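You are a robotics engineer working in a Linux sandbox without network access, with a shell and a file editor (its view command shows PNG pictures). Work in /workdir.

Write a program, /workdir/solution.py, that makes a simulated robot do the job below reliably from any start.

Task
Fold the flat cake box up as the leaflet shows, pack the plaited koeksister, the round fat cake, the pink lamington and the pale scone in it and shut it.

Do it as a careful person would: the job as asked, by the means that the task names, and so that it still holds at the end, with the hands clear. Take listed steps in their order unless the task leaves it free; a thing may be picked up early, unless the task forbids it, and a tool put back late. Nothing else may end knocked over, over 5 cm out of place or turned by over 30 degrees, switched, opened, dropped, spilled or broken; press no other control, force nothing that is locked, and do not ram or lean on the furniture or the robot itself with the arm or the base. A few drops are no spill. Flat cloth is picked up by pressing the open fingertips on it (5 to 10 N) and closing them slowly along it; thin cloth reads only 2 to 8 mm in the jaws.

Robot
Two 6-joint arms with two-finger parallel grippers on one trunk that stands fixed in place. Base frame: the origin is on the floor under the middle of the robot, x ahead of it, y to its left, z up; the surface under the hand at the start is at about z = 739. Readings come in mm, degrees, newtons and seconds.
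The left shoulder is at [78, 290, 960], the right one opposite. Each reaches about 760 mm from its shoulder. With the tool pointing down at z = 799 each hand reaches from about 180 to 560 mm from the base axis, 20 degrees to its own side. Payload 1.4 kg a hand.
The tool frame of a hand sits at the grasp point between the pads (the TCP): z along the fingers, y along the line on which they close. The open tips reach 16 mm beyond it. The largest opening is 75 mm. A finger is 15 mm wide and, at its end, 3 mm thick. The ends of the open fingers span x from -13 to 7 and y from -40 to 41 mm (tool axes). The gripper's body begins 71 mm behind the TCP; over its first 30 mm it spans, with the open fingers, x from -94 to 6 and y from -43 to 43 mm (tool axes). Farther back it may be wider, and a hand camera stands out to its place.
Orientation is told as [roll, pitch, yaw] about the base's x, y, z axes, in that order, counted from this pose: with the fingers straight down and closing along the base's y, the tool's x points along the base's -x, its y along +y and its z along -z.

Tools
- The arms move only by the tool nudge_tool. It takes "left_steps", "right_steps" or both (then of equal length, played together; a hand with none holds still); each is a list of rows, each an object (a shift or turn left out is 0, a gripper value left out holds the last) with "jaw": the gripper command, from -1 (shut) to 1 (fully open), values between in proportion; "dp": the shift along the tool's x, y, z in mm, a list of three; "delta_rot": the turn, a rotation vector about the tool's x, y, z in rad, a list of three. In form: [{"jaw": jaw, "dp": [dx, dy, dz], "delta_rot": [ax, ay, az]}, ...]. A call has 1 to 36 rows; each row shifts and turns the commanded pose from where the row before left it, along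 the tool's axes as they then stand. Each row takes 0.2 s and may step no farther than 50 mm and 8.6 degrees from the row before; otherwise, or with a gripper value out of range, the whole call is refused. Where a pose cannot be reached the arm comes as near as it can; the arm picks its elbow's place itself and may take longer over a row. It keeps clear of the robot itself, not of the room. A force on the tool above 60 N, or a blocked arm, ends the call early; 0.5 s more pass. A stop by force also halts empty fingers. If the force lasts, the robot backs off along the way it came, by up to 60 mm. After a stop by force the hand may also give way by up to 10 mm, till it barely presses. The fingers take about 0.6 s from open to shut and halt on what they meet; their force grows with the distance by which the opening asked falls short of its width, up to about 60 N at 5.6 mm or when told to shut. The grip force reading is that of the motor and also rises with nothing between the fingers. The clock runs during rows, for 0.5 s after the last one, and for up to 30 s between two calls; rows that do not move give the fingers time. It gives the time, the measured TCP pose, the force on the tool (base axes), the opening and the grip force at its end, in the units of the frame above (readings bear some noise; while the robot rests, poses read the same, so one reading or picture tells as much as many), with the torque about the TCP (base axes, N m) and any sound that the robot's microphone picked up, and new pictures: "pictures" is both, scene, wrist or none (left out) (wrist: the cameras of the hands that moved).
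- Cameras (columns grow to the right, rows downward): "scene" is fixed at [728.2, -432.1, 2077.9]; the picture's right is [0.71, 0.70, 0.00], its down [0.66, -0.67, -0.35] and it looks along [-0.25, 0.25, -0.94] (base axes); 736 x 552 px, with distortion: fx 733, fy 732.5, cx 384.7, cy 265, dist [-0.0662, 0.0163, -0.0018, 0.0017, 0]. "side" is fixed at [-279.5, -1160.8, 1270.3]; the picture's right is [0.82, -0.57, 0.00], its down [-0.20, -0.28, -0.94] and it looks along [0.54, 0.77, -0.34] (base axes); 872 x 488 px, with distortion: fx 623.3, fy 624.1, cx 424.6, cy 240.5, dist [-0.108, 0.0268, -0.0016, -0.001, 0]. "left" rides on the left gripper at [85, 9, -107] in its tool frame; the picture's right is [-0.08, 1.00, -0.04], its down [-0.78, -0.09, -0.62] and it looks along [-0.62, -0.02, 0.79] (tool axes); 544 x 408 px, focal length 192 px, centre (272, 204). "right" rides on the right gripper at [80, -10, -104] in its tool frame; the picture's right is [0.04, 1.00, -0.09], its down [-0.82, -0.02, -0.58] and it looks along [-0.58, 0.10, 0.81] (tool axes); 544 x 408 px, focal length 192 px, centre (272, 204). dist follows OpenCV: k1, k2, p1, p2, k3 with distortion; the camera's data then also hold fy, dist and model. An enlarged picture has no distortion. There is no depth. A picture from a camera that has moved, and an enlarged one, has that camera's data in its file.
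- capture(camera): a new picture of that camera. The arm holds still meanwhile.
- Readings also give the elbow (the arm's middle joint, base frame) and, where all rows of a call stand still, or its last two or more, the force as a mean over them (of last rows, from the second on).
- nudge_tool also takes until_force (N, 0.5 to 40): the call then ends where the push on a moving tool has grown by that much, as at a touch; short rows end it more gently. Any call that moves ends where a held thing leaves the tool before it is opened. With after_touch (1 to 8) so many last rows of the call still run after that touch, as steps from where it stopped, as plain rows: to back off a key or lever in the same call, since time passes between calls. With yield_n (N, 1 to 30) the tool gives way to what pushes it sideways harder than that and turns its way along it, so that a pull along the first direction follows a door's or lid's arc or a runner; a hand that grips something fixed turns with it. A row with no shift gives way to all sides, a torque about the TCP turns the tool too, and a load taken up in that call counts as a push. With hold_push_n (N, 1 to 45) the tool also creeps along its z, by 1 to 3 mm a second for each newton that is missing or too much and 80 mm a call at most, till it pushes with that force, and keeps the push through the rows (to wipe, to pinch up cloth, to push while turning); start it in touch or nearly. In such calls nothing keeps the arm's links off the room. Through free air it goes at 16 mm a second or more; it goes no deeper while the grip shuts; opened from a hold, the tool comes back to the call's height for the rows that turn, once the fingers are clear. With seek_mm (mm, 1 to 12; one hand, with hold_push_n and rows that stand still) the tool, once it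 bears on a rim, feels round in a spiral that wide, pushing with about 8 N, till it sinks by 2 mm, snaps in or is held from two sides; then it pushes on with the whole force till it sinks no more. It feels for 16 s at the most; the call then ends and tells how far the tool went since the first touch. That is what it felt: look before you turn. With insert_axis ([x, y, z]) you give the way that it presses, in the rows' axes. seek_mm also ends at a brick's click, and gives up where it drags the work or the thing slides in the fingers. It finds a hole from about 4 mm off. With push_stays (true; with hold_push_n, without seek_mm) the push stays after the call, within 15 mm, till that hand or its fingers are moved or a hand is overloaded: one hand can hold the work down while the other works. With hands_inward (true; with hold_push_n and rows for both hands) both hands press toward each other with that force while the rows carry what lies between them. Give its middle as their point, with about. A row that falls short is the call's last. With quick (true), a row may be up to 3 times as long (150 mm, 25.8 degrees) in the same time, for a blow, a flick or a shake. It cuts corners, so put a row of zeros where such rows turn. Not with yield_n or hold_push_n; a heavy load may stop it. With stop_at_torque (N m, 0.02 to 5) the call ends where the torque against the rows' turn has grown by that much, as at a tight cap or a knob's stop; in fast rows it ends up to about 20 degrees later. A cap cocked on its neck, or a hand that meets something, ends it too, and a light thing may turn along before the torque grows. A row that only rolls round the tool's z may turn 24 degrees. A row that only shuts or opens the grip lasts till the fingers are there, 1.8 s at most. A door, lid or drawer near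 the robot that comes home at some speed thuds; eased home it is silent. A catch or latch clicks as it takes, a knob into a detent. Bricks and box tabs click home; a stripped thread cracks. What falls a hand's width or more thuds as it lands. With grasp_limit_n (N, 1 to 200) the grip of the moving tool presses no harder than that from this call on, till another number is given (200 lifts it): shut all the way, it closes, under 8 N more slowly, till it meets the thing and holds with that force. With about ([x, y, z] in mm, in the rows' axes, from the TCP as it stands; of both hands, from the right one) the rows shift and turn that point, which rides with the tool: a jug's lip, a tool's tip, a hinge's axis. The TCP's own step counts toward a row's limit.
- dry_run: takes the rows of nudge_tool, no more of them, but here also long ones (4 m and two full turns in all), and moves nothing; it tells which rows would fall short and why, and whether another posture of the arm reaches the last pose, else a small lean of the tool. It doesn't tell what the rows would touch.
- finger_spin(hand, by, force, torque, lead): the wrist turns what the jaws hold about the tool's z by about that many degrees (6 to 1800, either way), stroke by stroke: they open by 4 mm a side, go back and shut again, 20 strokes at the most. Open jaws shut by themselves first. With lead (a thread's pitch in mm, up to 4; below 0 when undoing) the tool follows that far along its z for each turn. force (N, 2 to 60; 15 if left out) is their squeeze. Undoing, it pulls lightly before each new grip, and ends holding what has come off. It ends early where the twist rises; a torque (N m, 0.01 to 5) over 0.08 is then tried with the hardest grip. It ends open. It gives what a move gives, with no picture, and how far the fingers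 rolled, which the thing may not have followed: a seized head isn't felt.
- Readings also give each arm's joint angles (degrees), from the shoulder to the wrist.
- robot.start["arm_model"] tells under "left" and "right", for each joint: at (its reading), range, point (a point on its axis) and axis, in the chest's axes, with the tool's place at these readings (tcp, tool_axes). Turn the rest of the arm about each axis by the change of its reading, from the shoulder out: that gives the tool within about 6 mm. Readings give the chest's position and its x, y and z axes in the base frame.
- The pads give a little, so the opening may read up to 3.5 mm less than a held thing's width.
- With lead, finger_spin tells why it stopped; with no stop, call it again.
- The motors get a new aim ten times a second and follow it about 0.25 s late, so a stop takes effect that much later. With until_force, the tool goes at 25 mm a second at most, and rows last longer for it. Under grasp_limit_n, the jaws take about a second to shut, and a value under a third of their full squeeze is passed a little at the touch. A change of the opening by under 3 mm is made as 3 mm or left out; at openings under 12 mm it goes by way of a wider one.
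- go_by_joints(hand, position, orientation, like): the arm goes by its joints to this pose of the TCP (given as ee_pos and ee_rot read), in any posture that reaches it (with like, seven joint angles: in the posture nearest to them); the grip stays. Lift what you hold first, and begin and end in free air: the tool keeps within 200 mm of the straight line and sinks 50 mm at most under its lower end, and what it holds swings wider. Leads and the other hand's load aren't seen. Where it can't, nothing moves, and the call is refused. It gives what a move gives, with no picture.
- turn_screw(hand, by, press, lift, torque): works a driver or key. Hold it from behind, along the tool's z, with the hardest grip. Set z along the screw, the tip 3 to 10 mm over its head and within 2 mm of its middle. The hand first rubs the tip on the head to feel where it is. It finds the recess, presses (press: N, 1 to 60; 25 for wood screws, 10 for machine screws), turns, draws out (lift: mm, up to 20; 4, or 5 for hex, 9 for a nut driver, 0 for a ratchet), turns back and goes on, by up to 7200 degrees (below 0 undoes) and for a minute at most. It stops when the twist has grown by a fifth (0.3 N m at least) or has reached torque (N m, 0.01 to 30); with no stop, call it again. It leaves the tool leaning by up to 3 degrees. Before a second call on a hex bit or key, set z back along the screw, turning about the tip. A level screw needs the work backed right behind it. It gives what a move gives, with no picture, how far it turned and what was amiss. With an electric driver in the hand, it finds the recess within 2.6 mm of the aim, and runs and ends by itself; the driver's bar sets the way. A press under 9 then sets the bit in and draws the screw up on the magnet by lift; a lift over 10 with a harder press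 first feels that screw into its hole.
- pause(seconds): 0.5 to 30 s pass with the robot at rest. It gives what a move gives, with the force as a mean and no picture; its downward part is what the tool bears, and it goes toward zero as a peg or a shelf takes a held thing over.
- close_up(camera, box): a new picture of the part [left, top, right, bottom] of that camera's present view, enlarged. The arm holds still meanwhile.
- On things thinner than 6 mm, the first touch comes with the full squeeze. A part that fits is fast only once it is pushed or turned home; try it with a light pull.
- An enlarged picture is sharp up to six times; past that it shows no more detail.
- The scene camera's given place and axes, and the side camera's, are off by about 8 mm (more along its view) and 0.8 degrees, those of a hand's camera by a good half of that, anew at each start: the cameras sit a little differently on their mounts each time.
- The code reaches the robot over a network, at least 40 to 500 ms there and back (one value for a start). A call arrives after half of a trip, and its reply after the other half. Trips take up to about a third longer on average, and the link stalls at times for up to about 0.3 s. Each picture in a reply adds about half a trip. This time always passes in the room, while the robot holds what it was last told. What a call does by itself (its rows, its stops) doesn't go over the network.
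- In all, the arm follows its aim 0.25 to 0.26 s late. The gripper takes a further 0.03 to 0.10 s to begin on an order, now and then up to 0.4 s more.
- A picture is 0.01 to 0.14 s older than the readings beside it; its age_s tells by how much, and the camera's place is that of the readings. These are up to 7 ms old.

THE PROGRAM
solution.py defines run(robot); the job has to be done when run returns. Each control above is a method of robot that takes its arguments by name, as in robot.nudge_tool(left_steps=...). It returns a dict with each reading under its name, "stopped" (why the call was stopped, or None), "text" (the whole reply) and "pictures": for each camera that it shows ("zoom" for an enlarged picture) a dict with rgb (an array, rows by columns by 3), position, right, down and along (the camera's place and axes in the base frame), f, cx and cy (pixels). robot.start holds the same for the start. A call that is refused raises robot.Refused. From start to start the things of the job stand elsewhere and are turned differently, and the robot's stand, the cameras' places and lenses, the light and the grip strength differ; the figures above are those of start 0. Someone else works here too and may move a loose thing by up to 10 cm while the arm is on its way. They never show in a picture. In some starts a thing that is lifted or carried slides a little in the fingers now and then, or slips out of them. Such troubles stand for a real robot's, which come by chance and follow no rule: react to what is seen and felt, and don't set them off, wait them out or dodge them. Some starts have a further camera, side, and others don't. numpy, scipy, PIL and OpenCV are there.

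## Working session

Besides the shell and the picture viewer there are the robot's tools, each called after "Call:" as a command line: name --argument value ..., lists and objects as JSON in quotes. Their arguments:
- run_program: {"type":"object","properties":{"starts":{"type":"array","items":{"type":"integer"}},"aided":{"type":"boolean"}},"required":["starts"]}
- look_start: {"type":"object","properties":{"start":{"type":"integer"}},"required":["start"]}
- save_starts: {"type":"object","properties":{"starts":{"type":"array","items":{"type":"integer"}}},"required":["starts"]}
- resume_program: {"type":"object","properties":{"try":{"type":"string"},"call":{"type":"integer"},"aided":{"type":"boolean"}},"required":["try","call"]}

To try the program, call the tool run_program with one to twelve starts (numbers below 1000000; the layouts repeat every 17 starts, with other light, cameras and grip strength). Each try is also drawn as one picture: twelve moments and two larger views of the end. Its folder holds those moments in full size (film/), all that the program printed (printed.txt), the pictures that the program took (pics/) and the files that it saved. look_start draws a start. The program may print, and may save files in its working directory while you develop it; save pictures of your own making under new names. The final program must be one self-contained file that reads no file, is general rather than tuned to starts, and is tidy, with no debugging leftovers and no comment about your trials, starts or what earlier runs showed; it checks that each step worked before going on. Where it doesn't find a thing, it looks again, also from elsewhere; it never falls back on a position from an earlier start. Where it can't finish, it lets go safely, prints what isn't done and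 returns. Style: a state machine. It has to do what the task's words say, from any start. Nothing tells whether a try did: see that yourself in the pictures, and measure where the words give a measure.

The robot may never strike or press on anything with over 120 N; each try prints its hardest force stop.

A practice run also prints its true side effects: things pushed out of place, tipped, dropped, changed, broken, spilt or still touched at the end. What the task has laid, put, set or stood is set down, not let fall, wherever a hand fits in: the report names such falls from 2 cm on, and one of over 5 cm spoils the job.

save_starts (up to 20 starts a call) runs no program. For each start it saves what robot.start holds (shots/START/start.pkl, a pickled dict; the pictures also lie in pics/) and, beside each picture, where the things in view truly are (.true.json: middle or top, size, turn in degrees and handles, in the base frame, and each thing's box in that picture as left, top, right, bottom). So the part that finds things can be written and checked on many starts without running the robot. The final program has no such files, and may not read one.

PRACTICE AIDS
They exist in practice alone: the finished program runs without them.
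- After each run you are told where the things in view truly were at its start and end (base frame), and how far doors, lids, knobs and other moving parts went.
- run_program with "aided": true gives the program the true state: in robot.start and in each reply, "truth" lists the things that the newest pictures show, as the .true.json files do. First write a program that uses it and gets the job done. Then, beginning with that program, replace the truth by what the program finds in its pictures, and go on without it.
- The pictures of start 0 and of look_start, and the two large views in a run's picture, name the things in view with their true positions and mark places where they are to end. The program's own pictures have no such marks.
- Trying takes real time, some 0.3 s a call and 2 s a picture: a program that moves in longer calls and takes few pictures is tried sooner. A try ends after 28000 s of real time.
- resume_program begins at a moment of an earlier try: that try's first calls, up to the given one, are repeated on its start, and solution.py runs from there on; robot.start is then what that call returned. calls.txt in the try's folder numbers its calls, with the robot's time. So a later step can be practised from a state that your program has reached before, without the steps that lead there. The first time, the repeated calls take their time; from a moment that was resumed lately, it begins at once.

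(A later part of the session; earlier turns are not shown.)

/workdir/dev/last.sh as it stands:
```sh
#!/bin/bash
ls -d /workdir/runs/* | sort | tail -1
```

```bash
cd /workdir; cat dev/dbg.py dev/x5.py dev/res.py dev/ls.sh dev/lg.sh dev/mk.sh; ls runs | tail -20; ls runs/074_start7
```

```text
import pickle as _pk, io as _io, base64 as _b64, zlib as _zl, time as _tm
np.set_printoptions(suppress=True, linewidth=200, precision=1)
_LOG=[];_REC=[];_TRUTH={};_MARKS={};_N=[0];_CAMS={};_STATE=_STATES=_CASE=None
def log(*a):
    t=' '.join(f'{x:.1f}' if isinstance(x,float) else str(x) for x in a)
    if t.startswith('  ') and _LOG: _LOG[-1]+=t[1:]
    else: _LOG.append(t)
def flush():
    open('log.txt','w').write('\n'.join(_LOG)+'\n');_pk.dump(_REC,open('rec.pkl','wb'));_pk.dump(_MARKS,open('marks.pkl','wb'))
_SHORT={'front wall':'front','wall top':'top','inner wall':'inner','back wall':'back','lid':'lid','lid flap':'flap','right side':'near side','left side':'far side','right front ear':'near front ear','left front ear':'far front ear','right back ear':'near back ear','left back ear':'far back ear','right lid wing':'near wing','left lid wing':'far wing'}
_AB={'near side':'nS','far side':'fS','near front ear':'nFE','far front ear':'fFE','near back ear':'nBE','far back ear':'fBE','front':'F','top':'T','inner':'I','back':'B','lid':'L','near wing':'nW','far wing':'fW','flap':'Fl'}
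_call0=Rig.call
def true_box():
    b=_TRUTH['flat cake box'];return pose(turn(Z,b['yaw']-180),np.array(b['centre'])-[0,0,1.5])
def true_folds():
    f={v:_TRUTH['flat cake box '+k]['now'] for k,v in _SHORT.items() if 'flat cake box '+k in _TRUTH}
    if 'lid' in f and _TRUTH['flat cake box lid'].get('n',0)>_TRUTH.get('flat cake box back wall',{}).get('n',-1):
        p=apply(inv(true_box()),_TRUTH['flat cake box lid']['centre']);a=f['lid']
        f['back']=round(np.degrees(np.arctan2(p[2]-1.5,-81.5-p[1])-np.arctan2(76*sind(a),51.2+76*cosd(a))),1)
    return f
_SHOWN={}
def _call(self,tool,**kw):
    r=_call0(self,tool,**kw);_N[0]+=1
    tr={t['name']:dict(t,n=_N[0]) for t in (r.get('truth') or [])};_TRUTH.update(tr)
    _REC.append(dict(n=_N[0],t=r.get('t'),tool=tool,kw={k:v for k,v in kw.items() if 'steps' not in k},truth=dict(_TRUTH),fresh=list(tr),text=r['text'],arms={s:dict(q=a.q,aim=a.aim,lead=a.lead,pose=a.pose,mount=a.mount,force=a.force,width=a.width,errors=a.errors) for s,a in self.arms.items()}))
    if tool not in('capture','close_up'):
        s=f"#{_N[0]} t{r['t']:.0f}"
        B=getattr(globals().get('job'),'W',np.eye(4))@true_box() if 'flat cake box' in _TRUTH else job.box.pose if getattr(globals().get('job'),'box',None) else np.eye(4)
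        for h,a in self.arms.items():
            if h+'_steps' not in kw and a.grip>2 and a.width>3: s+=f" ({h[0]} w{a.width:.0f} g{a.grip:.0f})"
            if h+'_steps' in kw or kw.get('hand')==h: s+=f" {h[0]}{apply(inv(B)@a.pose,TIP).round().astype(int)} F{(a.force@B[:3,:3]).round().astype(int)} w{a.width:.0f}"+(f" g{a.grip:.0f}" if a.grip>1 else '')
        if 'flat cake box' in tr:
            b=tr['flat cake box'];u=f" |{b['centre'][0]:.0f},{b['centre'][1]:.0f} y{wrap(b['yaw']-180):.0f}"+(f" TILT{b['tilt']}" if b.get('tilt') else '')
            if _SHOWN.get('box')!=u: s+=u;_SHOWN['box']=u
        for k,v in true_folds().items():
            if abs(v-_SHOWN.get(k,0))>0.9: s+=f" {_AB[k]}{v:.0f}";_SHOWN[k]=v
        if r['stopped']: s+=' STOP:'+str(r['stopped'])[:60]
        for l in r['text'].split('\n'):
            if 'sound' in l or 'heard' in l or 'short' in l: s+=' !'+l[:80]
        log(' '.join(s.split()).replace('[ ','['))
    return r
Rig.call=_call
def mark(label):
    class P(_pk.Pickler):
        def persistent_id(s,o):
            if o is job.rig.robot: return ('robot',)
            if o is job.rig.reply: return ('reply',)
            if isinstance(o,type) and o.__module__==__name__: return ('class',o.__name__)
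            if isinstance(o,np.ndarray) and o.ndim==3 and o.size>100000: return ('zeros',o.shape)
    f=_io.BytesIO();P(f).dump((job,_TRUTH,_CAMS,_N[0]));_MARKS[label]=(_N[0],_b64.b64encode(_zl.compress(f.getvalue())).decode());log('==',label,_N[0],'cpu',_tm.process_time());flush()
def restore(robot):
    global job
    class U(_pk.Unpickler):
        def persistent_load(s,p): return robot if p[0]=='robot' else robot.start if p[0]=='reply' else globals()[p[1]] if p[0]=='class' else np.zeros(p[1],np.float32)
    job,t,c,_N[0]=U(_io.BytesIO(_zl.decompress(_b64.b64decode(_STATE)))).load();_TRUTH.update(t);_CAMS.update(c)
    for a in job.rig.arms.values():
        if 'left_ee_pos' in robot.start: a.note(robot.start)
def snap(cam='side',at=(0,0,30),size=420):
    v=_CAMS[cam];p=apply(true_box() if _TRUTH else job.box.pose,at);c=v.project(p);h=size/2*v.focal[0]/np.linalg.norm(p-v.pose[:3,3]);S=np.array(v.rgb.shape[1::-1]);d=h*S/S[0]
    c=np.clip(c,d,S-d);return job.rig.look(cam,np.r_[c-d,c+d])
def run(robot):
    import traceback
    global _STATE,_CASE
    if _STATES: now=robot.pause(seconds=0.5)['t'];_CASE,_STATE=_STATES[min(_STATES,key=lambda t:abs(t-now))]
    try:
        if _STATE: restore(robot);_N[0]+=1;log('CASE',_CASE)
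        else: _CAMS.update({k:View(v) for k,v in robot.start['pictures'].items()})
        _TRUTH.update({t['name']:t for t in (robot.start.get('truth') or [])})
        main(robot)
    except Exception: log(traceback.format_exc());print(traceback.format_exc()[-300:])
    finally:
        try: mark('end')
        finally: flush()
_track0=track
def track(box,views):
    prior=(box.pose.copy(),dict(box.folds));t=_tm.process_time();ok=_track0(box,views);q,T=box.__dict__.pop('last');s=f'see q{q:.2f} {_tm.process_time()-t:.0f}s'
    L=_REC[-1]['look']=dict(prior=prior,views=[(v.pose,v.palette.card,v.palette.table) for v in views],locked=box.locked,got=(box.pose.copy(),dict(T.folds)))
    if _TRUTH:
        L.update(W=job.W,true=(job.W@true_box(),true_folds()),fresh=[_SHORT[k[14:]] for k,t in _TRUTH.items() if k[14:] in _SHORT and t.get('n',0)>_N[0]-len(views)-1])
        d=inv(L['true'][0])@box.pose;d=np.r_[d[:2,3],bearing(d[:,0])]
        if np.abs(d).max()>2.5: s+=f' POSE{d}'
        s+=''.join(f" ERR:{_AB[k]}={T.folds[k]:.0f}({L['true'][1][k]:.0f})" for k in L['fresh'] if abs(T.folds[k]-L['true'][1][k])>(15 if k in('top','inner') else 5))
    else: s+=f" @{box.pose[0,3]:.0f},{box.pose[1,3]:.0f},{bearing(box.pose[:,0]):.0f}"+''.join(f" {_AB[k]}={T.folds[k]:.0f}" for k in _AB if abs(T.folds[k]-_SHOWN.get(k,0))>3);_SHOWN.update(T.folds)
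    log(s);return ok
_turn0=Job.take_turn
def _turn(self,state,troubles):
    n=state.__name__;job.count[n]=job.count.get(n,0)+1
    s,t=_turn0(self,state,troubles);job.next=s and s.__name__
    if n=='look_over' and _TRUTH: job.W=job.box.pose@inv(true_box());log('W',apply(job.W,true_box()[:3,3])-true_box()[:3,3],bearing(job.W[:,0]))
    mark(n if job.next!=n else f'{n}{job.count[n]}')
    if n==STOP and job.next!=n: raise SystemError('stop')
    return s,t
Job.take_turn=_turn
def main(robot):
    global job
    if _STATE: job.look_over=getattr(job,job.next);job.__dict__.setdefault('misses',0)
    else: job=Job(robot)
    job.count={};job.work()
STOP=None
#!/usr/bin/env python3
# dev/res.py RUN:START label [RUN:START label ...] : append the states at these marks to solution.py (chosen by the start's time)
import sys,glob,pickle,os
S={}
for r,l in zip(sys.argv[1::2],sys.argv[2::2]):
    d=sorted(glob.glob('/workdir/runs/'+r.replace(':','_start')+'*'))[0];n,s=pickle.load(open(d+'/marks.pkl','rb'))[l]
    t=[x['t'] for x in pickle.load(open(d+'/rec.pkl','rb')) if x['n']<=n and x['t']][-1];S[t]=(r+' '+l,s);print(os.path.basename(d),n,t)
open('/workdir/solution.py','a').write(f'\n_STATES={S!r}\n')
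#!/bin/bash
# short log: fold changes only; ls.sh run [from-mark]
/workdir/dev/lg.sh $1 | awk -v m="$2" 'm==""||$2==m{f=1} f' | awk '/^#/{for(i=2;i<=NF;i++) if($i~/^(nS|fS|[nf][FB]E|F|T|I|nW|fW|Fl|B|L)-?[0-9]+$/||$i~/TILT/||$i~/STOP/||$i~/click/) printf "%s ",$i; else if($i~/^\|/) p=$i" "$(i+1); next} /^stance/{printf "[%s] ",($3~/^[a-z]/?$4:$3); next} /^see/{if(NF>3||substr($2,2)<0.4) printf "<%s> ",substr($0,5); next} /^pin/{next} /^==/{print p,$1,$2,$3;p="";next} {print}'
#!/bin/bash
cd /workdir; d=$(dev/last.sh); [ -n "$1" ] && d=$(ls -d runs/${1/:/_start}*|head -1); sed -E 's/ t[0-9]+ / /; s/ strain ([0-9]+)\.[0-9]/ s\1/; s/ lag ([0-9]+)\.[0-9]/ l\1/' $d/log.txt | cut -c1-140
#!/bin/bash
# dev/mk.sh exp.py : build solution.py from library + debug hooks + experiment (defines main(robot))
cd /workdir; cat dev/k[0-9]*_*.py dev/dbg.py "$@" > solution.py; python3 -m py_compile solution.py
070_start5
070_start6
070_start7
070_start8
070_start9
071_start3
072_start7
073_start3
073_start7
073_start9
074_start10
074_start1020
074_start14
074_start15
074_start16
074_start3
074_start4321
074_start55555
074_start6
074_start7
calls.txt
film
film.png
log.txt
marks.pkl
pics
printed.txt
rec.pkl
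solution.py
```

```bash
cd /workdir; dev/lg.sh 074:7 | grep -n -i -E "mark|state|TROUBLE" | tail -40
```

```text
482:TROUBLE the lamington isn't where it was
543:TROUBLE the round cake isn't in the fingers
631:TROUBLE the right hand can't get at the far side
659:TROUBLE something holds the right hand back
681:TROUBLE something holds the right hand back
691:TROUBLE the right hand can't get at the far side
697:TROUBLE the right hand can't get at the far side
```

```bash
cd /workdir; dev/lg.sh 074:7 | sed -n '568,632p'
```

```text
#579 l[73 385 1] F[-10 1 3] w44
#580 l[76 386 2] F[2 0 2] w3 g24
#581 l[138 380 2] F[-4 1 0] w3 g23
#582 l[138 380 2] F[-6 1 0] w3 g24
#583 l[136 380 45] F[-1 1 -2] w24
#584 l[-96 430 271] F[4 0 5] w75
tray 9.3  l [462 -88] 7.8  r [ 450 -154] 5.8  k [330 575] 5.5  r [406 -85] 5.1
== put_tray_back1 585 cpu 202.7
== put_tray_back 585 cpu 202.7
stance front 14.0 [ 0.  81.5  0. ] [-9.4  0.  -3.4]
#586 l[4 81 75] F[1 1 4] w2
#587 l[4 81 56] F[1 1 10] w2
stance back 14.0 [ -0.  -81.5   0. ] [ 8.7 -0.  -5. ]
#588 r[-17 -267 72] F[-1 -1 0] w3
#589 r[6 -231 58] F[0 -5 -2] w3
#590 r[5 -218 75] F[4 -5 -3] w3 B33 s1 l1
#591 r[6 -176 115] F[3 -3 -2] w3 B51 L2 s1 l0
#592 r[5 -143 114] F[2 -3 -1] w40 B66 L5 s2 l1
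#593 r[4 -116 92] F[0 -3 1] w75 B79 L7 s2 l0
#594 r[5 -91 80] F[-1 -2 2] w75 B90 fBE90 s2 l0
#595 r[7 -81 75] F[0 -6 5] w75 L16 s5 l3
#596 r[6 -70 71] F[1 -3 0] w75 L28 s6 l1
#597 r[6 -66 69] F[3 -3 -4] w75 L36 s7 l1
#598 r[6 -63 67] F[5 -3 -4] w75 L45 s8 l2
#599 r[5 -57 66] F[5 -7 -3] w75 L52 s8 l1
#600 r[5 -55 64] F[-1 -2 -3] w75 L59 s8 l1
#601 r[6 -52 60] F[4 -4 -4] w75 L66 s8 l1
#602 r[6 -52 60] F[5 -3 -3] w75 s8 l1
#603 l[4 122 65] F[2 -2 -1] w2
#604 l[-152 277 268] F[2 0 0] w75
see q0.48 4s POSE[-0.   4.4  0.1]
stance front 14.0 [ 0.  81.5  0. ] [-9.4  0.  -3.4]
#607 l[4 92 135] F[-1 1 0] w32
#608 l[6 77 121] F[1 0 2] w32 s0 l2
#609 l[6 70 108] F[0 2 0] w32 Fl62 s1 l1
#610 l[5 67 105] F[-2 3 1] w32 Fl70 s3 l1
#611 l[6 64 99] F[-1 2 0] w32 L68 Fl78 s4 l2
#612 l[6 61 95] F[-1 3 1] w32 B88 L70 Fl83 s6 l1
#613 l[6 60 91] F[0 3 4] w32 B86 L73 s7 l1
#614 l[5 60 83] F[-2 3 2] w32 L77 Fl84 nBE90 s8 l1
#615 l[5 60 82] F[1 1 6] w32 g1 s7 l5
#616 l[5 58 82] F[-4 7 8] w32 g3 Fl86 s13 l11
#617 (l w32 g3) r[6 -52 57] F[1 -6 -1] w75 s13 l5
#618 (l w32 g2) r[6 -50 59] F[-7 -7 5] w74 B87 L76 Fl88 s19 l7
#619 (l w32 g2) r[6 -47 61] F[-7 -15 16] w74 B91 L73 Fl92 nBE92 fBE92 s24 l8
#620 l[7 60 82] F[-4 9 11] w32 g3 nBE94 fBE93 s23 l11
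#621 l[7 60 83] F[1 4 9] w33 g7 nBE95 fBE95 s32 l14
#622 l[10 62 83] F[5 -4 3] w33 g6 nBE106 fBE106 s43 l17
#623 l[-11 113 51] F[-2 2 -5] w32 |408,-111 y3 L79 Fl64 nBE94 fBE94 s5 l43
#624 r[2 -52 53] F[3 -1 -1] w75 B89 L82 Fl63 nBE93 fBE90 s13 l7
#625 r[1 -54 53] F[0 0 0] w75 B87 L85 Fl56 nBE91 s15 l4
#626 r[1 -54 52] F[-3 -1 7] w75 g1 L87 Fl47 s18 l4
#627 r[2 -53 52] F[-6 -1 10] w75 B89 Fl39 fBE91 s22 l5
#628 t1492
#629 r[1 -67 92] F[-1 0 -4] w75 B82 L61 Fl57 nBE89
#630 r[-133 -77 196] F[2 -1 0] w75 |407,-111 y3 B51 L52
#631 l[-137 268 193] F[0 0 -1] w75 fBE88
see q0.47 6s POSE[ 1.3  3.8 -0.6] ERR:fW=93(99)
#635 l[-139 268 266] F[-1 1 -3] w75
see q0.53 6s
== shut 638 cpu 221.1
== check_lid 638 cpu 221.2
place [ 411.9 -121.2  741.5] 0.0
TROUBLE the right hand can't get at the far side
== shut2 638 cpu 221.7
```

```bash
cd /workdir; dev/lg.sh 074:14 | awk '/== put_tray_back/{f=1} f' 
```

```text
== put_tray_back 595 cpu 214.0
stance front 14.0 [ 0.  81.5  0. ] [-9.4  0.  -3.4]
#596 l[4 81 77] F[1 1 1] w3
#597 l[2 83 51] F[3 1 5] w4 g3
stance back 14.0 [  0.  -81.5   0. ] [ 8.7 -0.  -5. ]
#598 (l w4 g3) r[-14 -269 66] F[-1 3 1] w3
#599 (l w4 g3) r[7 -233 51] F[1 -3 -1] w3
#600 (l w4 g3) r[8 -219 68] F[2 -3 -2] w3 B32 s1 l1
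#601 (l w4 g3) r[6 -175 116] F[-5 5 1] w3 |415,-122 y1 B51 L3 s0 l1
#602 (l w4 g2) r[7 -142 114] F[1 -5 0] w40 |416,-122 y1 B65 L6 s2 l2
#603 r[6 -115 91] F[1 -4 0] w75 B79 L7 s2 l1
#604 (l w4 g3) r[5 -90 79] F[1 -3 2] w75 B90 fBE90 s3 l1
#605 (l w4 g3) r[9 -80 76] F[0 -4 3] w75 L16 s6 l4
#606 (l w4 g3) r[7 -68 72] F[1 -1 -2] w75 L29 s6 l1
#607 (l w4 g2) r[7 -63 69] F[4 -2 -5] w75 L38 s7 l1
#608 (l w4 g3) r[7 -62 67] F[2 -5 -2] w75 L45 s9 l2
#609 (l w4 g3) r[7 -59 64] F[-3 -2 0] w75 L53 s10 l2
#610 (l w4 g2) r[7 -55 62] F[-3 -2 3] w75 L60 s11 l1
#611 (l w4 g3) r[6 -51 60] F[2 -4 2] w75 L65 s11 l0
#612 (l w4 g2) r[6 -52 61] F[0 -2 -1] w75 s10 l0
#613 l[3 122 67] F[4 -2 -2] w3 |415,-120 y1 L64
#614 l[-167 271 184] F[0 -1 -3] w75 |415,-119 y1
see q0.55 5s ERR:fW=75(91)
stance front 14.0 [ 0.  81.5  0. ] [-9.4  0.  -3.4]
#617 l[3 88 140] F[-3 1 0] w32 |414,-119 y1
#618 l[8 74 125] F[1 0 1] w32 |414,-118 y1 s1 l3
#619 l[7 67 113] F[-3 2 1] w32 Fl65 s2 l2
#620 l[7 63 107] F[-1 2 3] w32 Fl77 s3 l2
#621 l[6 61 103] F[2 0 2] w32 L66 Fl82 s6 l3
#622 l[6 58 93] F[-7 8 3] w32 B86 L74 s8 l4
#623 l[6 58 91] F[0 5 3] w33 g1 L75 Fl84 nBE90 s12 l4
#624 l[5 53 83] F[1 2 2] w32 |414,-119 y1 L77 Fl101 s9 l3
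#625 l[7 55 78] F[1 1 2] w32 |413,-119 y2 L79 Fl99 s7 l2
#626 l[6 57 70] F[1 2 2] w32 g2 L82 Fl96 s7 l0
#627 (l w32 g2) r[7 -51 57] F[-2 -2 0] w75 s11 l1
#628 (l w32 g2) r[8 -50 55] F[0 -3 -3] w75 |413,-119 y1 s12 l1
#629 r[8 -48 54] F[-1 -4 1] w75 |412,-118 y1 B88 s11 l0
#630 l[6 58 67] F[6 -2 0] w32 g1 Fl94 s6 l4
#631 l[5 61 68] F[0 0 -2] w32 |411,-116 y2 Fl93 s5 l5
#632 l[6 68 75] F[5 -5 -3] w32 |411,-115 y1 s2 l4
#633 l[8 102 87] F[3 -3 -1] w32 s2 l0
#634 r[7 -49 54] F[-3 -2 1] w75 |410,-112 y2 L84 Fl92 s8 l5
#635 r[7 -49 51] F[-2 -1 2] w75 L87 Fl91 s8 l4
#636 r[7 -49 48] F[0 -1 0] w75 L91 Fl89 s8 l3
#637 r[8 -50 47] F[-1 0 2] w75 L93 Fl87 s8 l1
#638 t1523
#639 r[7 -64 87] F[0 1 -2] w75
#640 r[-112 -183 187] F[3 2 2] w75
#641 l[-158 265 185] F[2 -3 2] w75
see q0.58 3s ERR:nFE=98(90)
== shut 644 cpu 222.9
== check_lid 644 cpu 223.0
#645 l[-158 265 185] F[-1 0 1] w75
#646 r[-112 -183 186] F[0 0 1] w75
== end 646 cpu 223.2
```

```bash
cd /workdir; cat dev/sv.py; cat dev/off.py; ls runs/074_start7/pics | tail -12; for s in 4321 6 10 3 15 1020 16; do echo "=== $s"; dev/lg.sh 074:$s | awk '/== put_tray_back /{f=1} f' | awk '/^see/{c++} c==1' | head -24; done
```

```text
# show the three views of the look recorded at call n: sv.py RUN:START n [width]
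exec(open('/workdir/dev/off.py').read())
R=loadrun(sys.argv[1]);ims=[]
W=int(sys.argv[2])
for n in map(int,sys.argv[3:]):
    i=[k for k,r in enumerate(R) if r['n']==n][0];L=R[i]['look'];L['pics']=[r['pic'] for r in R[i-len(L['views'])+1:i+1]]
    b=box_of(L['got'])
    for v in views_of(L): ims.append(overlay(v,b) if os.environ.get('OV') else v.rgb)
montage(ims,3,W)
import glob,json,pickle,time,sys,os
for _f in sorted(glob.glob('/workdir/dev/k[0-9]*_*.py')): exec(compile(open(_f).read(),_f,'exec'))
from PIL import Image
np.set_printoptions(suppress=True,linewidth=170,precision=2)
def loadpic(p):
    c=json.load(open(p+'.json'));c['rgb']=np.array(Image.open(p+'.png').convert('RGB'));return c
def truth(s):
    T={}
    for f in glob.glob(f'/workdir/shots/{s}/pics/*.true.json'):
        for t in json.load(open(f))['things']: T[t['name']]=t
    return T
def start(s): return pickle.load(open(f'/workdir/shots/{s}/start.pkl','rb'))
def montage(ims,n,w,out='/workdir/pics/m.png',g=0.75):
    ims=[cv2.resize(np.clip(i,0,255).astype(np.uint8),(w,int(w*i.shape[0]/i.shape[1])),interpolation=cv2.INTER_AREA) for i in ims]
    h=max(i.shape[0] for i in ims);W=np.zeros((h*((len(ims)+n-1)//n),n*w,3),np.uint8)
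    for k,i in enumerate(ims): W[(k//n)*h:(k//n)*h+i.shape[0],(k%n)*w:(k%n+1)*w]=i
    Image.fromarray((255*(W/255)**g).astype(np.uint8)).save(out)
def rundir(d):
    d=str(d).replace(':','_start');return sorted(glob.glob(f'/workdir/runs/{d}*'))[0]
def loadrun(d):
    """records of a run; those with a picture get 'pic' (path) """
    d=rundir(d)
    R=pickle.load(open(d+'/rec.pkl','rb'));fs=sorted(f[:-4] for f in glob.glob(d+'/pics/*.png'))
    rs=[r for r in R if r['tool'] in('capture','close_up')]
    for r,f in zip(rs[::-1],fs[::-1]): r['pic']=f
    return R
def tbox(b): return pose(turn(Z,b['yaw']-180),np.array(b['centre'])-[0,0,1.5])
def loadstate(run,label):
    """job at a mark of a run (classes from the current library)"""
    import io,base64,zlib
    d=rundir(run);n,s=pickle.load(open(d+'/marks.pkl','rb'))[label]
    class J: pass
    class U(pickle.Unpickler):
        def persistent_load(s,p): return None if p[0] in('robot','reply') else globals().get(p[1],J) if p[0]=='class' else np.zeros(p[1],np.float32)
    return U(io.BytesIO(zlib.decompress(base64.b64decode(s)))).load()[0]
def log(*a): pass
def why(room,arm,step,without=()):
    aim,m=arm.joints(step);o=room.rig.other(arm);nb=o.balls(o.q,o.width);b=arm.balls(aim,step.opening or 0);body=b[2*len(FINGER_BALLS):]
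    bl=room.blocks(without)
    return f"q{aim.round().astype(int)} m{m:.0f} plat{arm.body_gap(b):.0f} oth{ball_gap(b,nb):.0f} blk{block_gap(body,bl):.0f} tab{(body[:,2]-body[:,3]).min()-room.box.pose[2,3]:.0f}"
def looks(): return pickle.load(open('/workdir/dev/looks.pkl','rb'))
def views_of(L):
    out=[]
    for p,(T,c,t) in zip(L['pics'],L['views']):
        v=View(loadpic(p),Palette(c,t));v.pose=T;out.append(v)
    return out
def box_of(pf,z=None):
    b=Box(pf[0].copy());b.folds.update(pf[1])
    if z is not None: b.pose[2,3]=z
    return b
def overlay(v,b,col=(255,255,0),im=None):
    im=np.ascontiguousarray(v.rgb.copy()) if im is None else im
    for n,T in b.frames().items():
        cv2.polylines(im,[(v.project(apply(T,lifted(PANELS[n][3],CARD/2)))*16).round().astype(np.int32)],True,col,1,cv2.LINE_8,4)
    return im
AB={'near side':'nS','far side':'fS','near front ear':'nFE','far front ear':'fFE','near back ear':'nBE','far back ear':'fBE','front':'F','top':'T','inner':'I','back':'B','lid':'L','near wing':'nW','far wing':'fW','flap':'Fl'}
def fstr(f): return ' '.join(f'{AB[k]}{f[k]:.0f}' for k in AB if abs(f.get(k,0))>.9)
751_zoom.json
751_zoom.png
752_zoom.json
752_zoom.png
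753_zoom.json
753_zoom.png
756_zoom.json
756_zoom.png
757_zoom.json
757_zoom.png
758_zoom.json
758_zoom.png
=== 4321
see q0.48 2s
stance front 14.0 [-0.  81.5  0. ] [-9.4  0.  -3.4]
#646 l[7 90 144] F[-2 2 1] w32
#647 l[5 76 126] F[0 1 2] w32 s2 l1
#648 l[4 68 114] F[-2 2 1] w32 Fl64 s3 l2
#649 l[4 64 107] F[-4 2 2] w32 |427,-106 y-4 B89 L65 Fl75 s4 l1
#650 l[4 61 103] F[1 1 1] w32 B85 L71 Fl76 s4 l1
#651 l[5 62 97] F[-9 5 2] w32 |428,-110 y-4 L73 Fl77 nBE90 s4 l2
#652 l[5 62 93] F[2 0 1] w32 L74 s6 l2
#653 l[5 63 85] F[1 2 3] w32 |428,-111 y-4 B86 L77 Fl78 s8 l2
#654 l[4 63 80] F[1 1 4] w32 |428,-111 y-5 L78 s9 l3
#655 l[4 63 80] F[-1 4 7] w32 |428,-112 y-5 s16 l9
#656 r[2 -51 54] F[-4 -7 4] w74 B87 L77 Fl80 s12 l9
#657 r[1 -49 57] F[-4 -11 8] w74 B90 L74 Fl84 s17 l8
#658 r[0 -49 58] F[-7 -15 15] w74 |434,-109 y-4 s23 l7
#659 l[5 64 81] F[0 6 10] w32 g4 s30 l11
#660 l[4 65 81] F[-6 7 8] w32 g4 nBE91 s37 l11
#661 l[5 65 80] F[1 1 4] w32 g2 |435,-105 y-3 L74 Fl82 nBE93 fBE92 s42 l11
#662 l[6 76 63] F[5 -4 -2] w32 |420,-72 y7 L82 Fl62 fBE90 s7 l32
#663 r[-4 -78 48] F[0 0 0] w74 s3 l4
#664 r[-4 -78 49] F[-2 -1 -3] w74 s2 l2
#665 r[-4 -79 50] F[-4 -2 4] w74 |422,-70 y7 Fl61 s4 l1
#666 r[-4 -78 50] F[-5 -3 5] w74 |423,-70 y7 L83 Fl56 s7 l3
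#667 t1557
=== 6
see q0.53 3s
== shut1 681 cpu 241.0
stance front 14.0 [ 0.  81.5  0. ] [-9.4  0.  -3.4]
#682 l[5 81 78] F[2 0 1] w3
#683 l[3 84 51] F[-1 1 8] w3 g2
stance back 14.0 [  0.  -81.5   0. ] [ 8.7 -0.  -5. ]
#684 r[-17 -270 64] F[0 1 -2] w3
#685 r[5 -234 49] F[1 -3 -2] w3
#686 r[5 -222 66] F[3 -8 -6] w3 |417,-141 y-4 B31 s3 l1
#687 r[7 -184 114] F[2 -4 -2] w3 |418,-135 y-5 B48 L2 s3 l1
#688 r[6 -163 114] F[2 -4 -2] w40 |420,-123 y-4 B59 L5 s4 l3
#689 r[2 -136 92] F[1 -3 1] w75 B70 L7 s4 l1
#690 r[-2 -112 80] F[0 -3 2] w75 |422,-122 y-3 B80 s3 l1
#691 r[-4 -99 74] F[0 -3 2] w75 |423,-122 y-2 B87 s3 l0
#692 r[-4 -91 72] F[1 -5 5] w75 |424,-121 y-1 B90 L8 s4 l1
#693 r[-10 -90 67] F[0 -2 -1] w75 |428,-120 y1 TILT2 L12 s7 l3
#694 r[-10 -88 50] F[0 -3 -5] w75 |429,-117 y2 TILT14 L4 s11 l4
#695 r[-12 -91 47] F[0 -5 -3] w75 |432,-114 y4 TILT17 L2 fBE90 s19 l9
#696 r[-14 -97 49] F[-1 -8 2] w74 |437,-110 y7 TILT15 s35 l17
#697 r[-16 -102 50] F[-1 -1 -1] w75 |440,-109 y9 TILT15 B86
TROUBLE something holds the right hand back
== shut2 697 cpu 241.7
#698 l[-11 113 1] F[0 0 -6] w75 |422,-106 y13 TILT34 T92 I88 B84 L1 nBE92
#699 l[-12 114 2] F[-1 1 0] w75 |425,-102 y15 TILT31 B81
=== 10
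see q0.51 3s ERR:nFE=84(90)
stance front 14.0 [ 0.  81.5  0. ] [-9.4  0.  -3.4]
#565 l[6 81 75] F[-2 1 0] w3
#566 l[7 81 55] F[-2 0 10] w3
stance back 14.0 [  0.  -81.5   0. ] [ 8.7 -0.  -5. ]
#567 r[-20 -270 69] F[1 -2 0] w2
#568 r[3 -236 55] F[2 -5 -2] w2
#569 r[3 -219 70] F[2 -3 -2] w2 B32 s2 l1
#570 r[4 -175 114] F[2 -4 -3] w2 B51 L2 s2 l1
#571 r[7 -144 114] F[4 -6 -3] w40 B66 L6 s4 l3
#572 r[3 -117 92] F[1 -2 2] w75 B78 L7 s4 l1
#573 r[3 -91 80] F[0 -3 2] w75 B90 s4 l1
#574 r[7 -81 76] F[0 -5 3] w75 L17 s6 l3
#575 r[6 -69 74] F[0 -4 2] w75 L28 s6 l2
#576 r[7 -64 71] F[1 -3 -2] w75 L37 fBE90 s6 l2
#577 r[6 -61 68] F[-4 -2 2] w75 L45 s7 l0
#578 r[6 -59 65] F[0 -2 -2] w75 L52 s8 l1
#579 r[6 -57 61] F[-3 -2 0] w75 L60 s9 l1
#580 r[6 -56 58] F[-1 -2 -2] w75 L66 s10 l2
#581 r[5 -53 61] F[4 -1 -2] w75 L65 s9 l1
#582 l[9 119 67] F[2 -2 -1] w3 |415,-83 y-1 L63
#583 l[-173 224 187] F[-3 2 -2] w75 |415,-82 y-1
=== 3
see q0.51 5s
stance front 14.0 [-0.  81.5  0. ] [-9.4  0.  -3.4]
#639 l[6 87 144] F[0 -1 3] w33
#640 l[4 74 127] F[-5 2 1] w33 s1 l1
#641 l[5 65 116] F[-1 1 1] w33 Fl62 s2 l2
#642 l[5 61 110] F[-2 1 2] w33 B89 L65 Fl74 s3 l1
#643 l[5 59 100] F[1 2 4] w33 |416,-110 y-4 B85 L72 Fl78 nBE91 s1 l2
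#644 l[6 56 96] F[-6 4 3] w33 Fl84 s3 l1
#645 l[5 58 90] F[-9 5 2] w33 |416,-111 y-4 L75 Fl85 s5 l3
#646 l[6 59 85] F[0 2 1] w33 |415,-113 y-4 L76 nBE90 s5 l0
#647 l[6 59 81] F[1 1 4] w33 g1 |416,-114 y-4 L78 Fl87 s6 l3
#648 l[7 58 80] F[-4 5 5] w33 g2 |417,-116 y-4 Fl88 s13 l10
#649 r[-1 -52 56] F[-2 -5 2] w75 |419,-116 y-4 B87 L76 Fl89 s5 l6
#650 r[1 -48 60] F[2 -6 3] w75 |423,-114 y-3 B90 L73 Fl94 s9 l6
#651 r[2 -47 60] F[-5 -7 10] w75 |427,-111 y-3 Fl95 s17 l10
#652 l[1 58 64] F[3 2 2] w32 |423,-111 y-1 B88 L83 Fl94 s13 l7
#653 l[-7 62 65] F[3 -2 -2] w32 |422,-108 y-1 s2 l11
#654 l[-2 73 68] F[8 -4 -3] w32 |421,-107 y-1 B88 Fl93 s2 l6
#655 l[6 102 87] F[3 -3 -1] w32 s1 l0
#656 r[2 -50 54] F[0 -1 -1] w75 |420,-103 y-1 L84 s13 l5
#657 r[1 -51 54] F[0 -2 3] w75 L85 Fl92 s16 l4
#658 r[1 -51 50] F[-1 -2 3] w75 L89 Fl90 s18 l3
#659 r[1 -50 49] F[-2 -1 2] w75 L91 Fl88 s20 l2
#660 t1557
=== 15
see q0.52 4s
stance front 14.0 [ 0.  81.5  0. ] [-9.4  0.  -3.4]
#609 l[5 90 140] F[-2 1 0] w32 L64
#610 l[8 73 125] F[6 -4 0] w32 |397,-129 y-2 s1 l2
#611 l[6 66 113] F[-1 1 2] w32 Fl64 s2 l1
#612 l[6 63 106] F[1 2 3] w32 L65 Fl77 s1 l1
#613 l[6 61 101] F[-2 3 2] w32 L66 Fl83 s4 l3
#614 l[7 59 95] F[2 4 3] w32 B87 L71 Fl84 s8 l4
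#615 l[7 57 89] F[3 1 3] w32 g2 B86 L75 Fl85 nBE89 s11 l4
#616 l[6 53 83] F[-1 6 3] w32 |398,-129 y-2 L77 Fl98 s9 l1
#617 l[7 55 78] F[5 -1 1] w32 g2 |397,-130 y-2 L79 Fl96 s8 l1
#618 l[7 58 67] F[-1 3 3] w32 B87 L83 Fl93 s10 l2
#619 r[8 -52 58] F[2 -3 1] w75 s10 l1
#620 r[8 -51 54] F[-1 -3 1] w75 s11 l1
#621 (l w32 g2) r[7 -49 53] F[0 -5 0] w75 s11 l0
#622 l[6 58 68] F[3 -1 -2] w32 |397,-129 y-2 s7 l3
#623 l[2 60 73] F[1 -2 -1] w32 s1 l8
#624 l[5 73 72] F[2 -3 0] w32 |396,-128 y-2 s1 l1
#625 l[7 103 87] F[6 -4 -4] w32 s1 l1
#626 r[7 -49 52] F[-3 -3 3] w75 |395,-122 y-2 L84 s6 l6
#627 r[7 -49 50] F[-4 -2 2] w75 L87 Fl91 s5 l5
#628 r[7 -49 49] F[-2 -2 -1] w75 L90 Fl90 s6 l4
#629 r[8 -50 46] F[-7 -2 2] w75 B88 L93 Fl87 nW98 s7 l2
#630 t1446
=== 1020
see q0.54 4s ERR:fW=89(99)
stance front 14.0 [ 0.  81.5  0. ] [-9.4  0.  -3.4]
#621 l[5 87 139] F[2 0 2] w32
#622 l[8 78 116] F[-1 1 2] w32 s0 l4
#623 l[8 67 108] F[-2 3 1] w32 Fl63 s1 l2
#624 l[8 63 104] F[-3 3 2] w32 Fl73 s3 l2
#625 l[8 60 101] F[1 2 0] w32 Fl82 s5 l2
#626 l[7 56 95] F[-3 5 2] w32 L69 Fl92 s7 l2
#627 l[7 54 92] F[0 4 3] w33 g1 B89 L70 Fl95 s8 l1
#628 l[7 53 85] F[-1 3 3] w29 g1 B88 L75 Fl100 s8 l0
#629 l[7 54 78] F[1 0 3] w32 B87 L78 Fl96 s8 l1
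#630 l[6 56 69] F[1 2 1] w32 L82 Fl94 s8 l0
#631 r[3 -52 55] F[2 -3 0] w75 nBE90 s8 l2
#632 r[2 -51 54] F[-6 -2 0] w75 s7 l2
#633 r[2 -50 54] F[0 -3 1] w75 s6 l2
#634 l[4 58 68] F[1 -1 -5] w32 L83 s5 l3
#635 l[-1 61 71] F[-3 0 -1] w32 Fl93 s2 l8
#636 l[4 74 71] F[2 -1 -2] w32 s2 l1
#637 l[7 105 87] F[2 -2 -1] w32 s1 l0
#638 r[3 -48 51] F[-4 -3 4] w75 B89 L84 Fl94 s4 l2
#639 r[3 -46 50] F[2 -3 2] w75 B90 s3 l1
#640 r[4 -46 47] F[-3 -1 2] w75 L89 Fl91 s2 l1
#641 r[4 -46 45] F[-3 -2 2] w75 L92 Fl88 s1 l1
#642 t1664
=== 16
see q0.55 2s
stance front 14.0 [-0.  81.5  0. ] [-9.4  0.  -3.4]
#621 l[2 86 146] F[7 -4 0] w32
#622 l[5 76 125] F[-7 7 1] w32 |433,-136 y2 s2 l3
#623 l[5 67 115] F[-2 2 2] w32 Fl68 s1 l2
#624 l[5 63 109] F[-4 4 2] w32 |433,-137 y2 Fl80 s1 l1
#625 l[6 62 104] F[-3 5 2] w33 B88 L68 s4 l3
#626 l[5 59 96] F[0 3 2] w33 |434,-137 y2 B85 L73 Fl83 nBE90 fBE89 s7 l4
#627 l[6 54 93] F[0 2 2] w32 Fl95 s7 l2
#628 l[6 57 83] F[-6 6 3] w33 |433,-138 y2 L77 Fl94 s8 l2
#629 l[6 58 76] F[0 2 2] w33 |433,-138 y3 B86 L80 s8 l1
#630 l[5 59 67] F[1 2 2] w32 g2 |432,-139 y3 L83 s7 l2
#631 r[7 -51 58] F[2 -3 1] w75 s11 l2
#632 r[8 -49 55] F[-1 -4 2] w75 s14 l2
#633 r[8 -49 54] F[-1 -3 1] w75 |431,-138 y3 s15 l2
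#634 l[6 60 67] F[3 0 -2] w32 g2 s6 l4
#635 l[7 61 70] F[6 -5 -2] w32 |429,-134 y4 Fl92 s3 l5
#636 l[9 69 75] F[2 -3 -2] w32 s2 l4
#637 l[12 99 87] F[3 -2 -2] w32 |428,-131 y4 s3 l1
#638 r[7 -50 54] F[2 0 0] w75 |428,-130 y4 s10 l4
#639 r[7 -49 51] F[-2 -1 3] w75 B87 L88 Fl91 s9 l3
#640 r[7 -50 47] F[-1 0 3] w75 |428,-131 y4 L92 Fl88 s8 l2
#641 r[6 -50 46] F[-1 -1 3] w75 |428,-132 y4 L94 Fl85 s6 l2
#642 t1737
```

```bash
cd /workdir; for s in 10 6; do echo "=== $s"; dev/lg.sh 074:$s | awk '/== put_tray_back /{f=1} f' | awk '/^== shut2/{c++} c==0' | head -50 | cut -c1-110; done; sed -n 1,60p dev/k2_vision.py
```

```text
=== 10
== put_tray_back 552 cpu 199.1
stance front 14.0 [ 0.  81.5  0. ] [-9.4  0.  -3.4]
#553 l[8 79 80] F[0 0 1] w2
#554 l[6 80 57] F[2 0 9] w2
stance back 14.0 [  0.  -81.5   0. ] [ 8.7 -0.  -5. ]
#555 r[-253 -179 483] F[1 0 2] w4 !right hand out of reach, approached as far as the arm can: row 6 (row 6: th
#556 r[-254 -173 481] F[0 0 1] w4
TROUBLE the right arm fell short
== shut1 556 cpu 199.7
#557 l[1 65 115] F[0 1 -2] w75 |417,-87 y-1
#558 l[1 65 115] F[1 0 0] w75
#559 r[-210 -169 474] F[0 0 0] w4
#560 r[-191 -142 261] F[1 -1 0] w75
#561 l[-134 304 190] F[1 -1 3] w75
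see q0.51 3s ERR:nFE=84(90)
stance front 14.0 [ 0.  81.5  0. ] [-9.4  0.  -3.4]
#565 l[6 81 75] F[-2 1 0] w3
#566 l[7 81 55] F[-2 0 10] w3
stance back 14.0 [  0.  -81.5   0. ] [ 8.7 -0.  -5. ]
#567 r[-20 -270 69] F[1 -2 0] w2
#568 r[3 -236 55] F[2 -5 -2] w2
#569 r[3 -219 70] F[2 -3 -2] w2 B32 s2 l1
#570 r[4 -175 114] F[2 -4 -3] w2 B51 L2 s2 l1
#571 r[7 -144 114] F[4 -6 -3] w40 B66 L6 s4 l3
#572 r[3 -117 92] F[1 -2 2] w75 B78 L7 s4 l1
#573 r[3 -91 80] F[0 -3 2] w75 B90 s4 l1
#574 r[7 -81 76] F[0 -5 3] w75 L17 s6 l3
#575 r[6 -69 74] F[0 -4 2] w75 L28 s6 l2
#576 r[7 -64 71] F[1 -3 -2] w75 L37 fBE90 s6 l2
#577 r[6 -61 68] F[-4 -2 2] w75 L45 s7 l0
#578 r[6 -59 65] F[0 -2 -2] w75 L52 s8 l1
#579 r[6 -57 61] F[-3 -2 0] w75 L60 s9 l1
#580 r[6 -56 58] F[-1 -2 -2] w75 L66 s10 l2
#581 r[5 -53 61] F[4 -1 -2] w75 L65 s9 l1
#582 l[9 119 67] F[2 -2 -1] w3 |415,-83 y-1 L63
#583 l[-173 224 187] F[-3 2 -2] w75 |415,-82 y-1
see q0.51 5s
stance front 14.0 [ 0.  81.5  0. ] [-9.4  0.  -3.4]
#586 l[6 86 145] F[-5 2 0] w32
#587 l[9 73 126] F[1 1 3] w32 |415,-81 y-1 s1 l2
#588 l[9 65 115] F[-3 4 0] w32 |414,-82 y-1 Fl67 s2 l1
#589 l[9 61 108] F[0 1 5] w32 Fl80 s3 l1
#590 l[9 59 101] F[-2 4 2] w32 L65 Fl89 s6 l2
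#591 l[8 58 95] F[-1 4 3] w32 |415,-82 y-1 B88 L70 Fl90 s10 l4
#592 l[8 53 89] F[0 1 5] w32 L72 Fl102 s10 l2
#593 l[8 53 86] F[1 2 2] w32 L73 s10 l2
#594 l[8 55 78] F[1 4 4] w32 g2 B87 L78 Fl100 s11 l1
#595 l[8 55 74] F[0 5 6] w32 g1 L80 Fl99 nBE90 fBE89 s11 l4
#596 (l w32 g2) r[6 -53 57] F[1 -3 -2] w75 s7 l0
#597 r[5 -52 56] F[-1 -2 -3] w75 |416,-82 y-1 s9 l2
=== 6
== put_tray_back 671 cpu 237.7
place [ 416.4 -156.7  744.3] -4.0
stance near side 14.0 [-86.5   0.    0. ] [-9.4  0.  -3.4]
#672 r[-85 4 83] F[-2 -1 1] w44
#673 r[-87 5 37] F[-2 -3 3] w44
#674 r[-86 4 35] F[0 0 1] w2 g52 |432,-139 y-5
#675 r[-86 5 35] F[2 1 -1] w2 g53 |417,-142 y-4
#676 r[-85 6 84] F[-1 0 -3] w44
#677 r[-185 -104 262] F[1 1 -1] w74
#678 l[-182 283 181] F[1 0 1] w74
see q0.53 3s
== shut1 681 cpu 241.0
stance front 14.0 [ 0.  81.5  0. ] [-9.4  0.  -3.4]
#682 l[5 81 78] F[2 0 1] w3
#683 l[3 84 51] F[-1 1 8] w3 g2
stance back 14.0 [  0.  -81.5   0. ] [ 8.7 -0.  -5. ]
#684 r[-17 -270 64] F[0 1 -2] w3
#685 r[5 -234 49] F[1 -3 -2] w3
#686 r[5 -222 66] F[3 -8 -6] w3 |417,-141 y-4 B31 s3 l1
#687 r[7 -184 114] F[2 -4 -2] w3 |418,-135 y-5 B48 L2 s3 l1
#688 r[6 -163 114] F[2 -4 -2] w40 |420,-123 y-4 B59 L5 s4 l3
#689 r[2 -136 92] F[1 -3 1] w75 B70 L7 s4 l1
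#690 r[-2 -112 80] F[0 -3 2] w75 |422,-122 y-3 B80 s3 l1
#691 r[-4 -99 74] F[0 -3 2] w75 |423,-122 y-2 B87 s3 l0
#692 r[-4 -91 72] F[1 -5 5] w75 |424,-121 y-1 B90 L8 s4 l1
#693 r[-10 -90 67] F[0 -2 -1] w75 |428,-120 y1 TILT2 L12 s7 l3
#694 r[-10 -88 50] F[0 -3 -5] w75 |429,-117 y2 TILT14 L4 s11 l4
#695 r[-12 -91 47] F[0 -5 -3] w75 |432,-114 y4 TILT17 L2 fBE90 s19 l9
#696 r[-14 -97 49] F[-1 -8 2] w74 |437,-110 y7 TILT15 s35 l17
#697 r[-16 -102 50] F[-1 -1 -1] w75 |440,-109 y9 TILT15 B86
TROUBLE something holds the right hand back

# ---------------------------------------------------------------- the box

# Box frame: origin on the table under the middle of the bottom, y toward the front wall, x along that wall.
CARD = 3.0
SIDE_X, WALL_Y, EAR_Y, HEIGHT = 86.5, 81.5, 78.3, 51.0
LID_X, LID_Y, FLAP_Y = 82.3, -132.7, -284.6


def box_panels():
    """Each panel's parent, hinge point, hinge axis and outline in the flat blank."""
    def both(half):
        return half + [(-x, y) for x, y in reversed(half)]

    panels = {
        "bottom": (None, (0, 0), X, both([(SIDE_X, -WALL_Y), (SIDE_X, WALL_Y)])),
        "front": ("bottom", (0, WALL_Y), X, both([(87.5, WALL_Y), (87.5, 132.5)])),
        "top": ("front", (0, 132.5), X, both([(83.5, 132.5), (83.5, 139.3)])),
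        "inner": ("top", (0, 139.3), X, both([(83.5, 139.3), (80.3, 188), (64.3, 188), (62.5, 190.8), (31.5, 190.8),
                                              (29.6, 188)])),
        "back": ("bottom", (0, -WALL_Y), -X, both([(86.2, LID_Y), (86.2, -WALL_Y)])),
        "lid": ("back", (0, LID_Y), -X, both([(LID_X, FLAP_Y), (LID_X, LID_Y)])),
        "flap": ("lid", (0, FLAP_Y), -X, both([(65.5, -326.5), (77, FLAP_Y)])),
    }
    halves = {
        "side": ("bottom", (SIDE_X, 0), -Y, [(SIDE_X, -EAR_Y), (137.2, -EAR_Y), (137.2, EAR_Y), (SIDE_X, EAR_Y)]),
        "front ear": ("side", (0, EAR_Y), X, [(89, EAR_Y), (135.1, EAR_Y), (135.1, 118.2), (125, 137.8), (89, 137.8)]),
        "back ear": ("side", (0, -EAR_Y), -X, [(89.3, -135.7), (125, -135.7), (135.1, -115.7), (135.1, -EAR_Y),
                                               (89.3, -EAR_Y)]),
        "wing": ("lid", (LID_X, 0), -Y, [(LID_X, -277.2), (124.5, -261), (124.5, -185), (116, -168.6), (107.6, -155.4),
                                         (99, -145.2), (90.4, -139.7), (LID_X, -138)]),
    }
    for name, (parent, point, axis, outline) in halves.items():
        for sign, tag in ((1, "far "), (-1, "near ")):
            panels[tag + name] = (tag + parent if parent == "side" else parent, (sign * point[0], point[1]),
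                                  axis * (1, sign, 1), [(sign * x, y) for x, y in outline][::sign])
    return {name: (parent, np.array([*point, CARD / 2]), axis, np.array(outline, float))
            for name, (parent, point, axis, outline) in panels.items()}


PANELS = box_panels()
WALLS, WINGS = ("near side", "far side"), ("far wing", "near wing")
EARS = ("far back ear", "near back ear", "near front ear", "far front ear")
LOCKED_PANELS = ("front", "top", "inner", *WALLS, *EARS[2:])
SLOTS = [np.array([(a, 72.8), (a, 77.2), (a + 36, 77.2), (a + 36, 72.8)]) for a in (29.3, -65.3)]


def lineage(name):
    """The panel, and those by which it hangs on the bottom."""
    return [name, *lineage(PANELS[name][0])] if PANELS[name][0] else []


def panel_poses(folds):
    """Where each panel of the flat blank goes in the box frame, for creases folded by these angles."""
    poses = {}
    for name, (parent, point, axis, _) in PANELS.items():
        poses[name] = poses[parent] if parent else np.eye(4)
        if folds.get(name):
            poses[name] = poses[name] @ about(point, axis, folds[name])
    return poses
```

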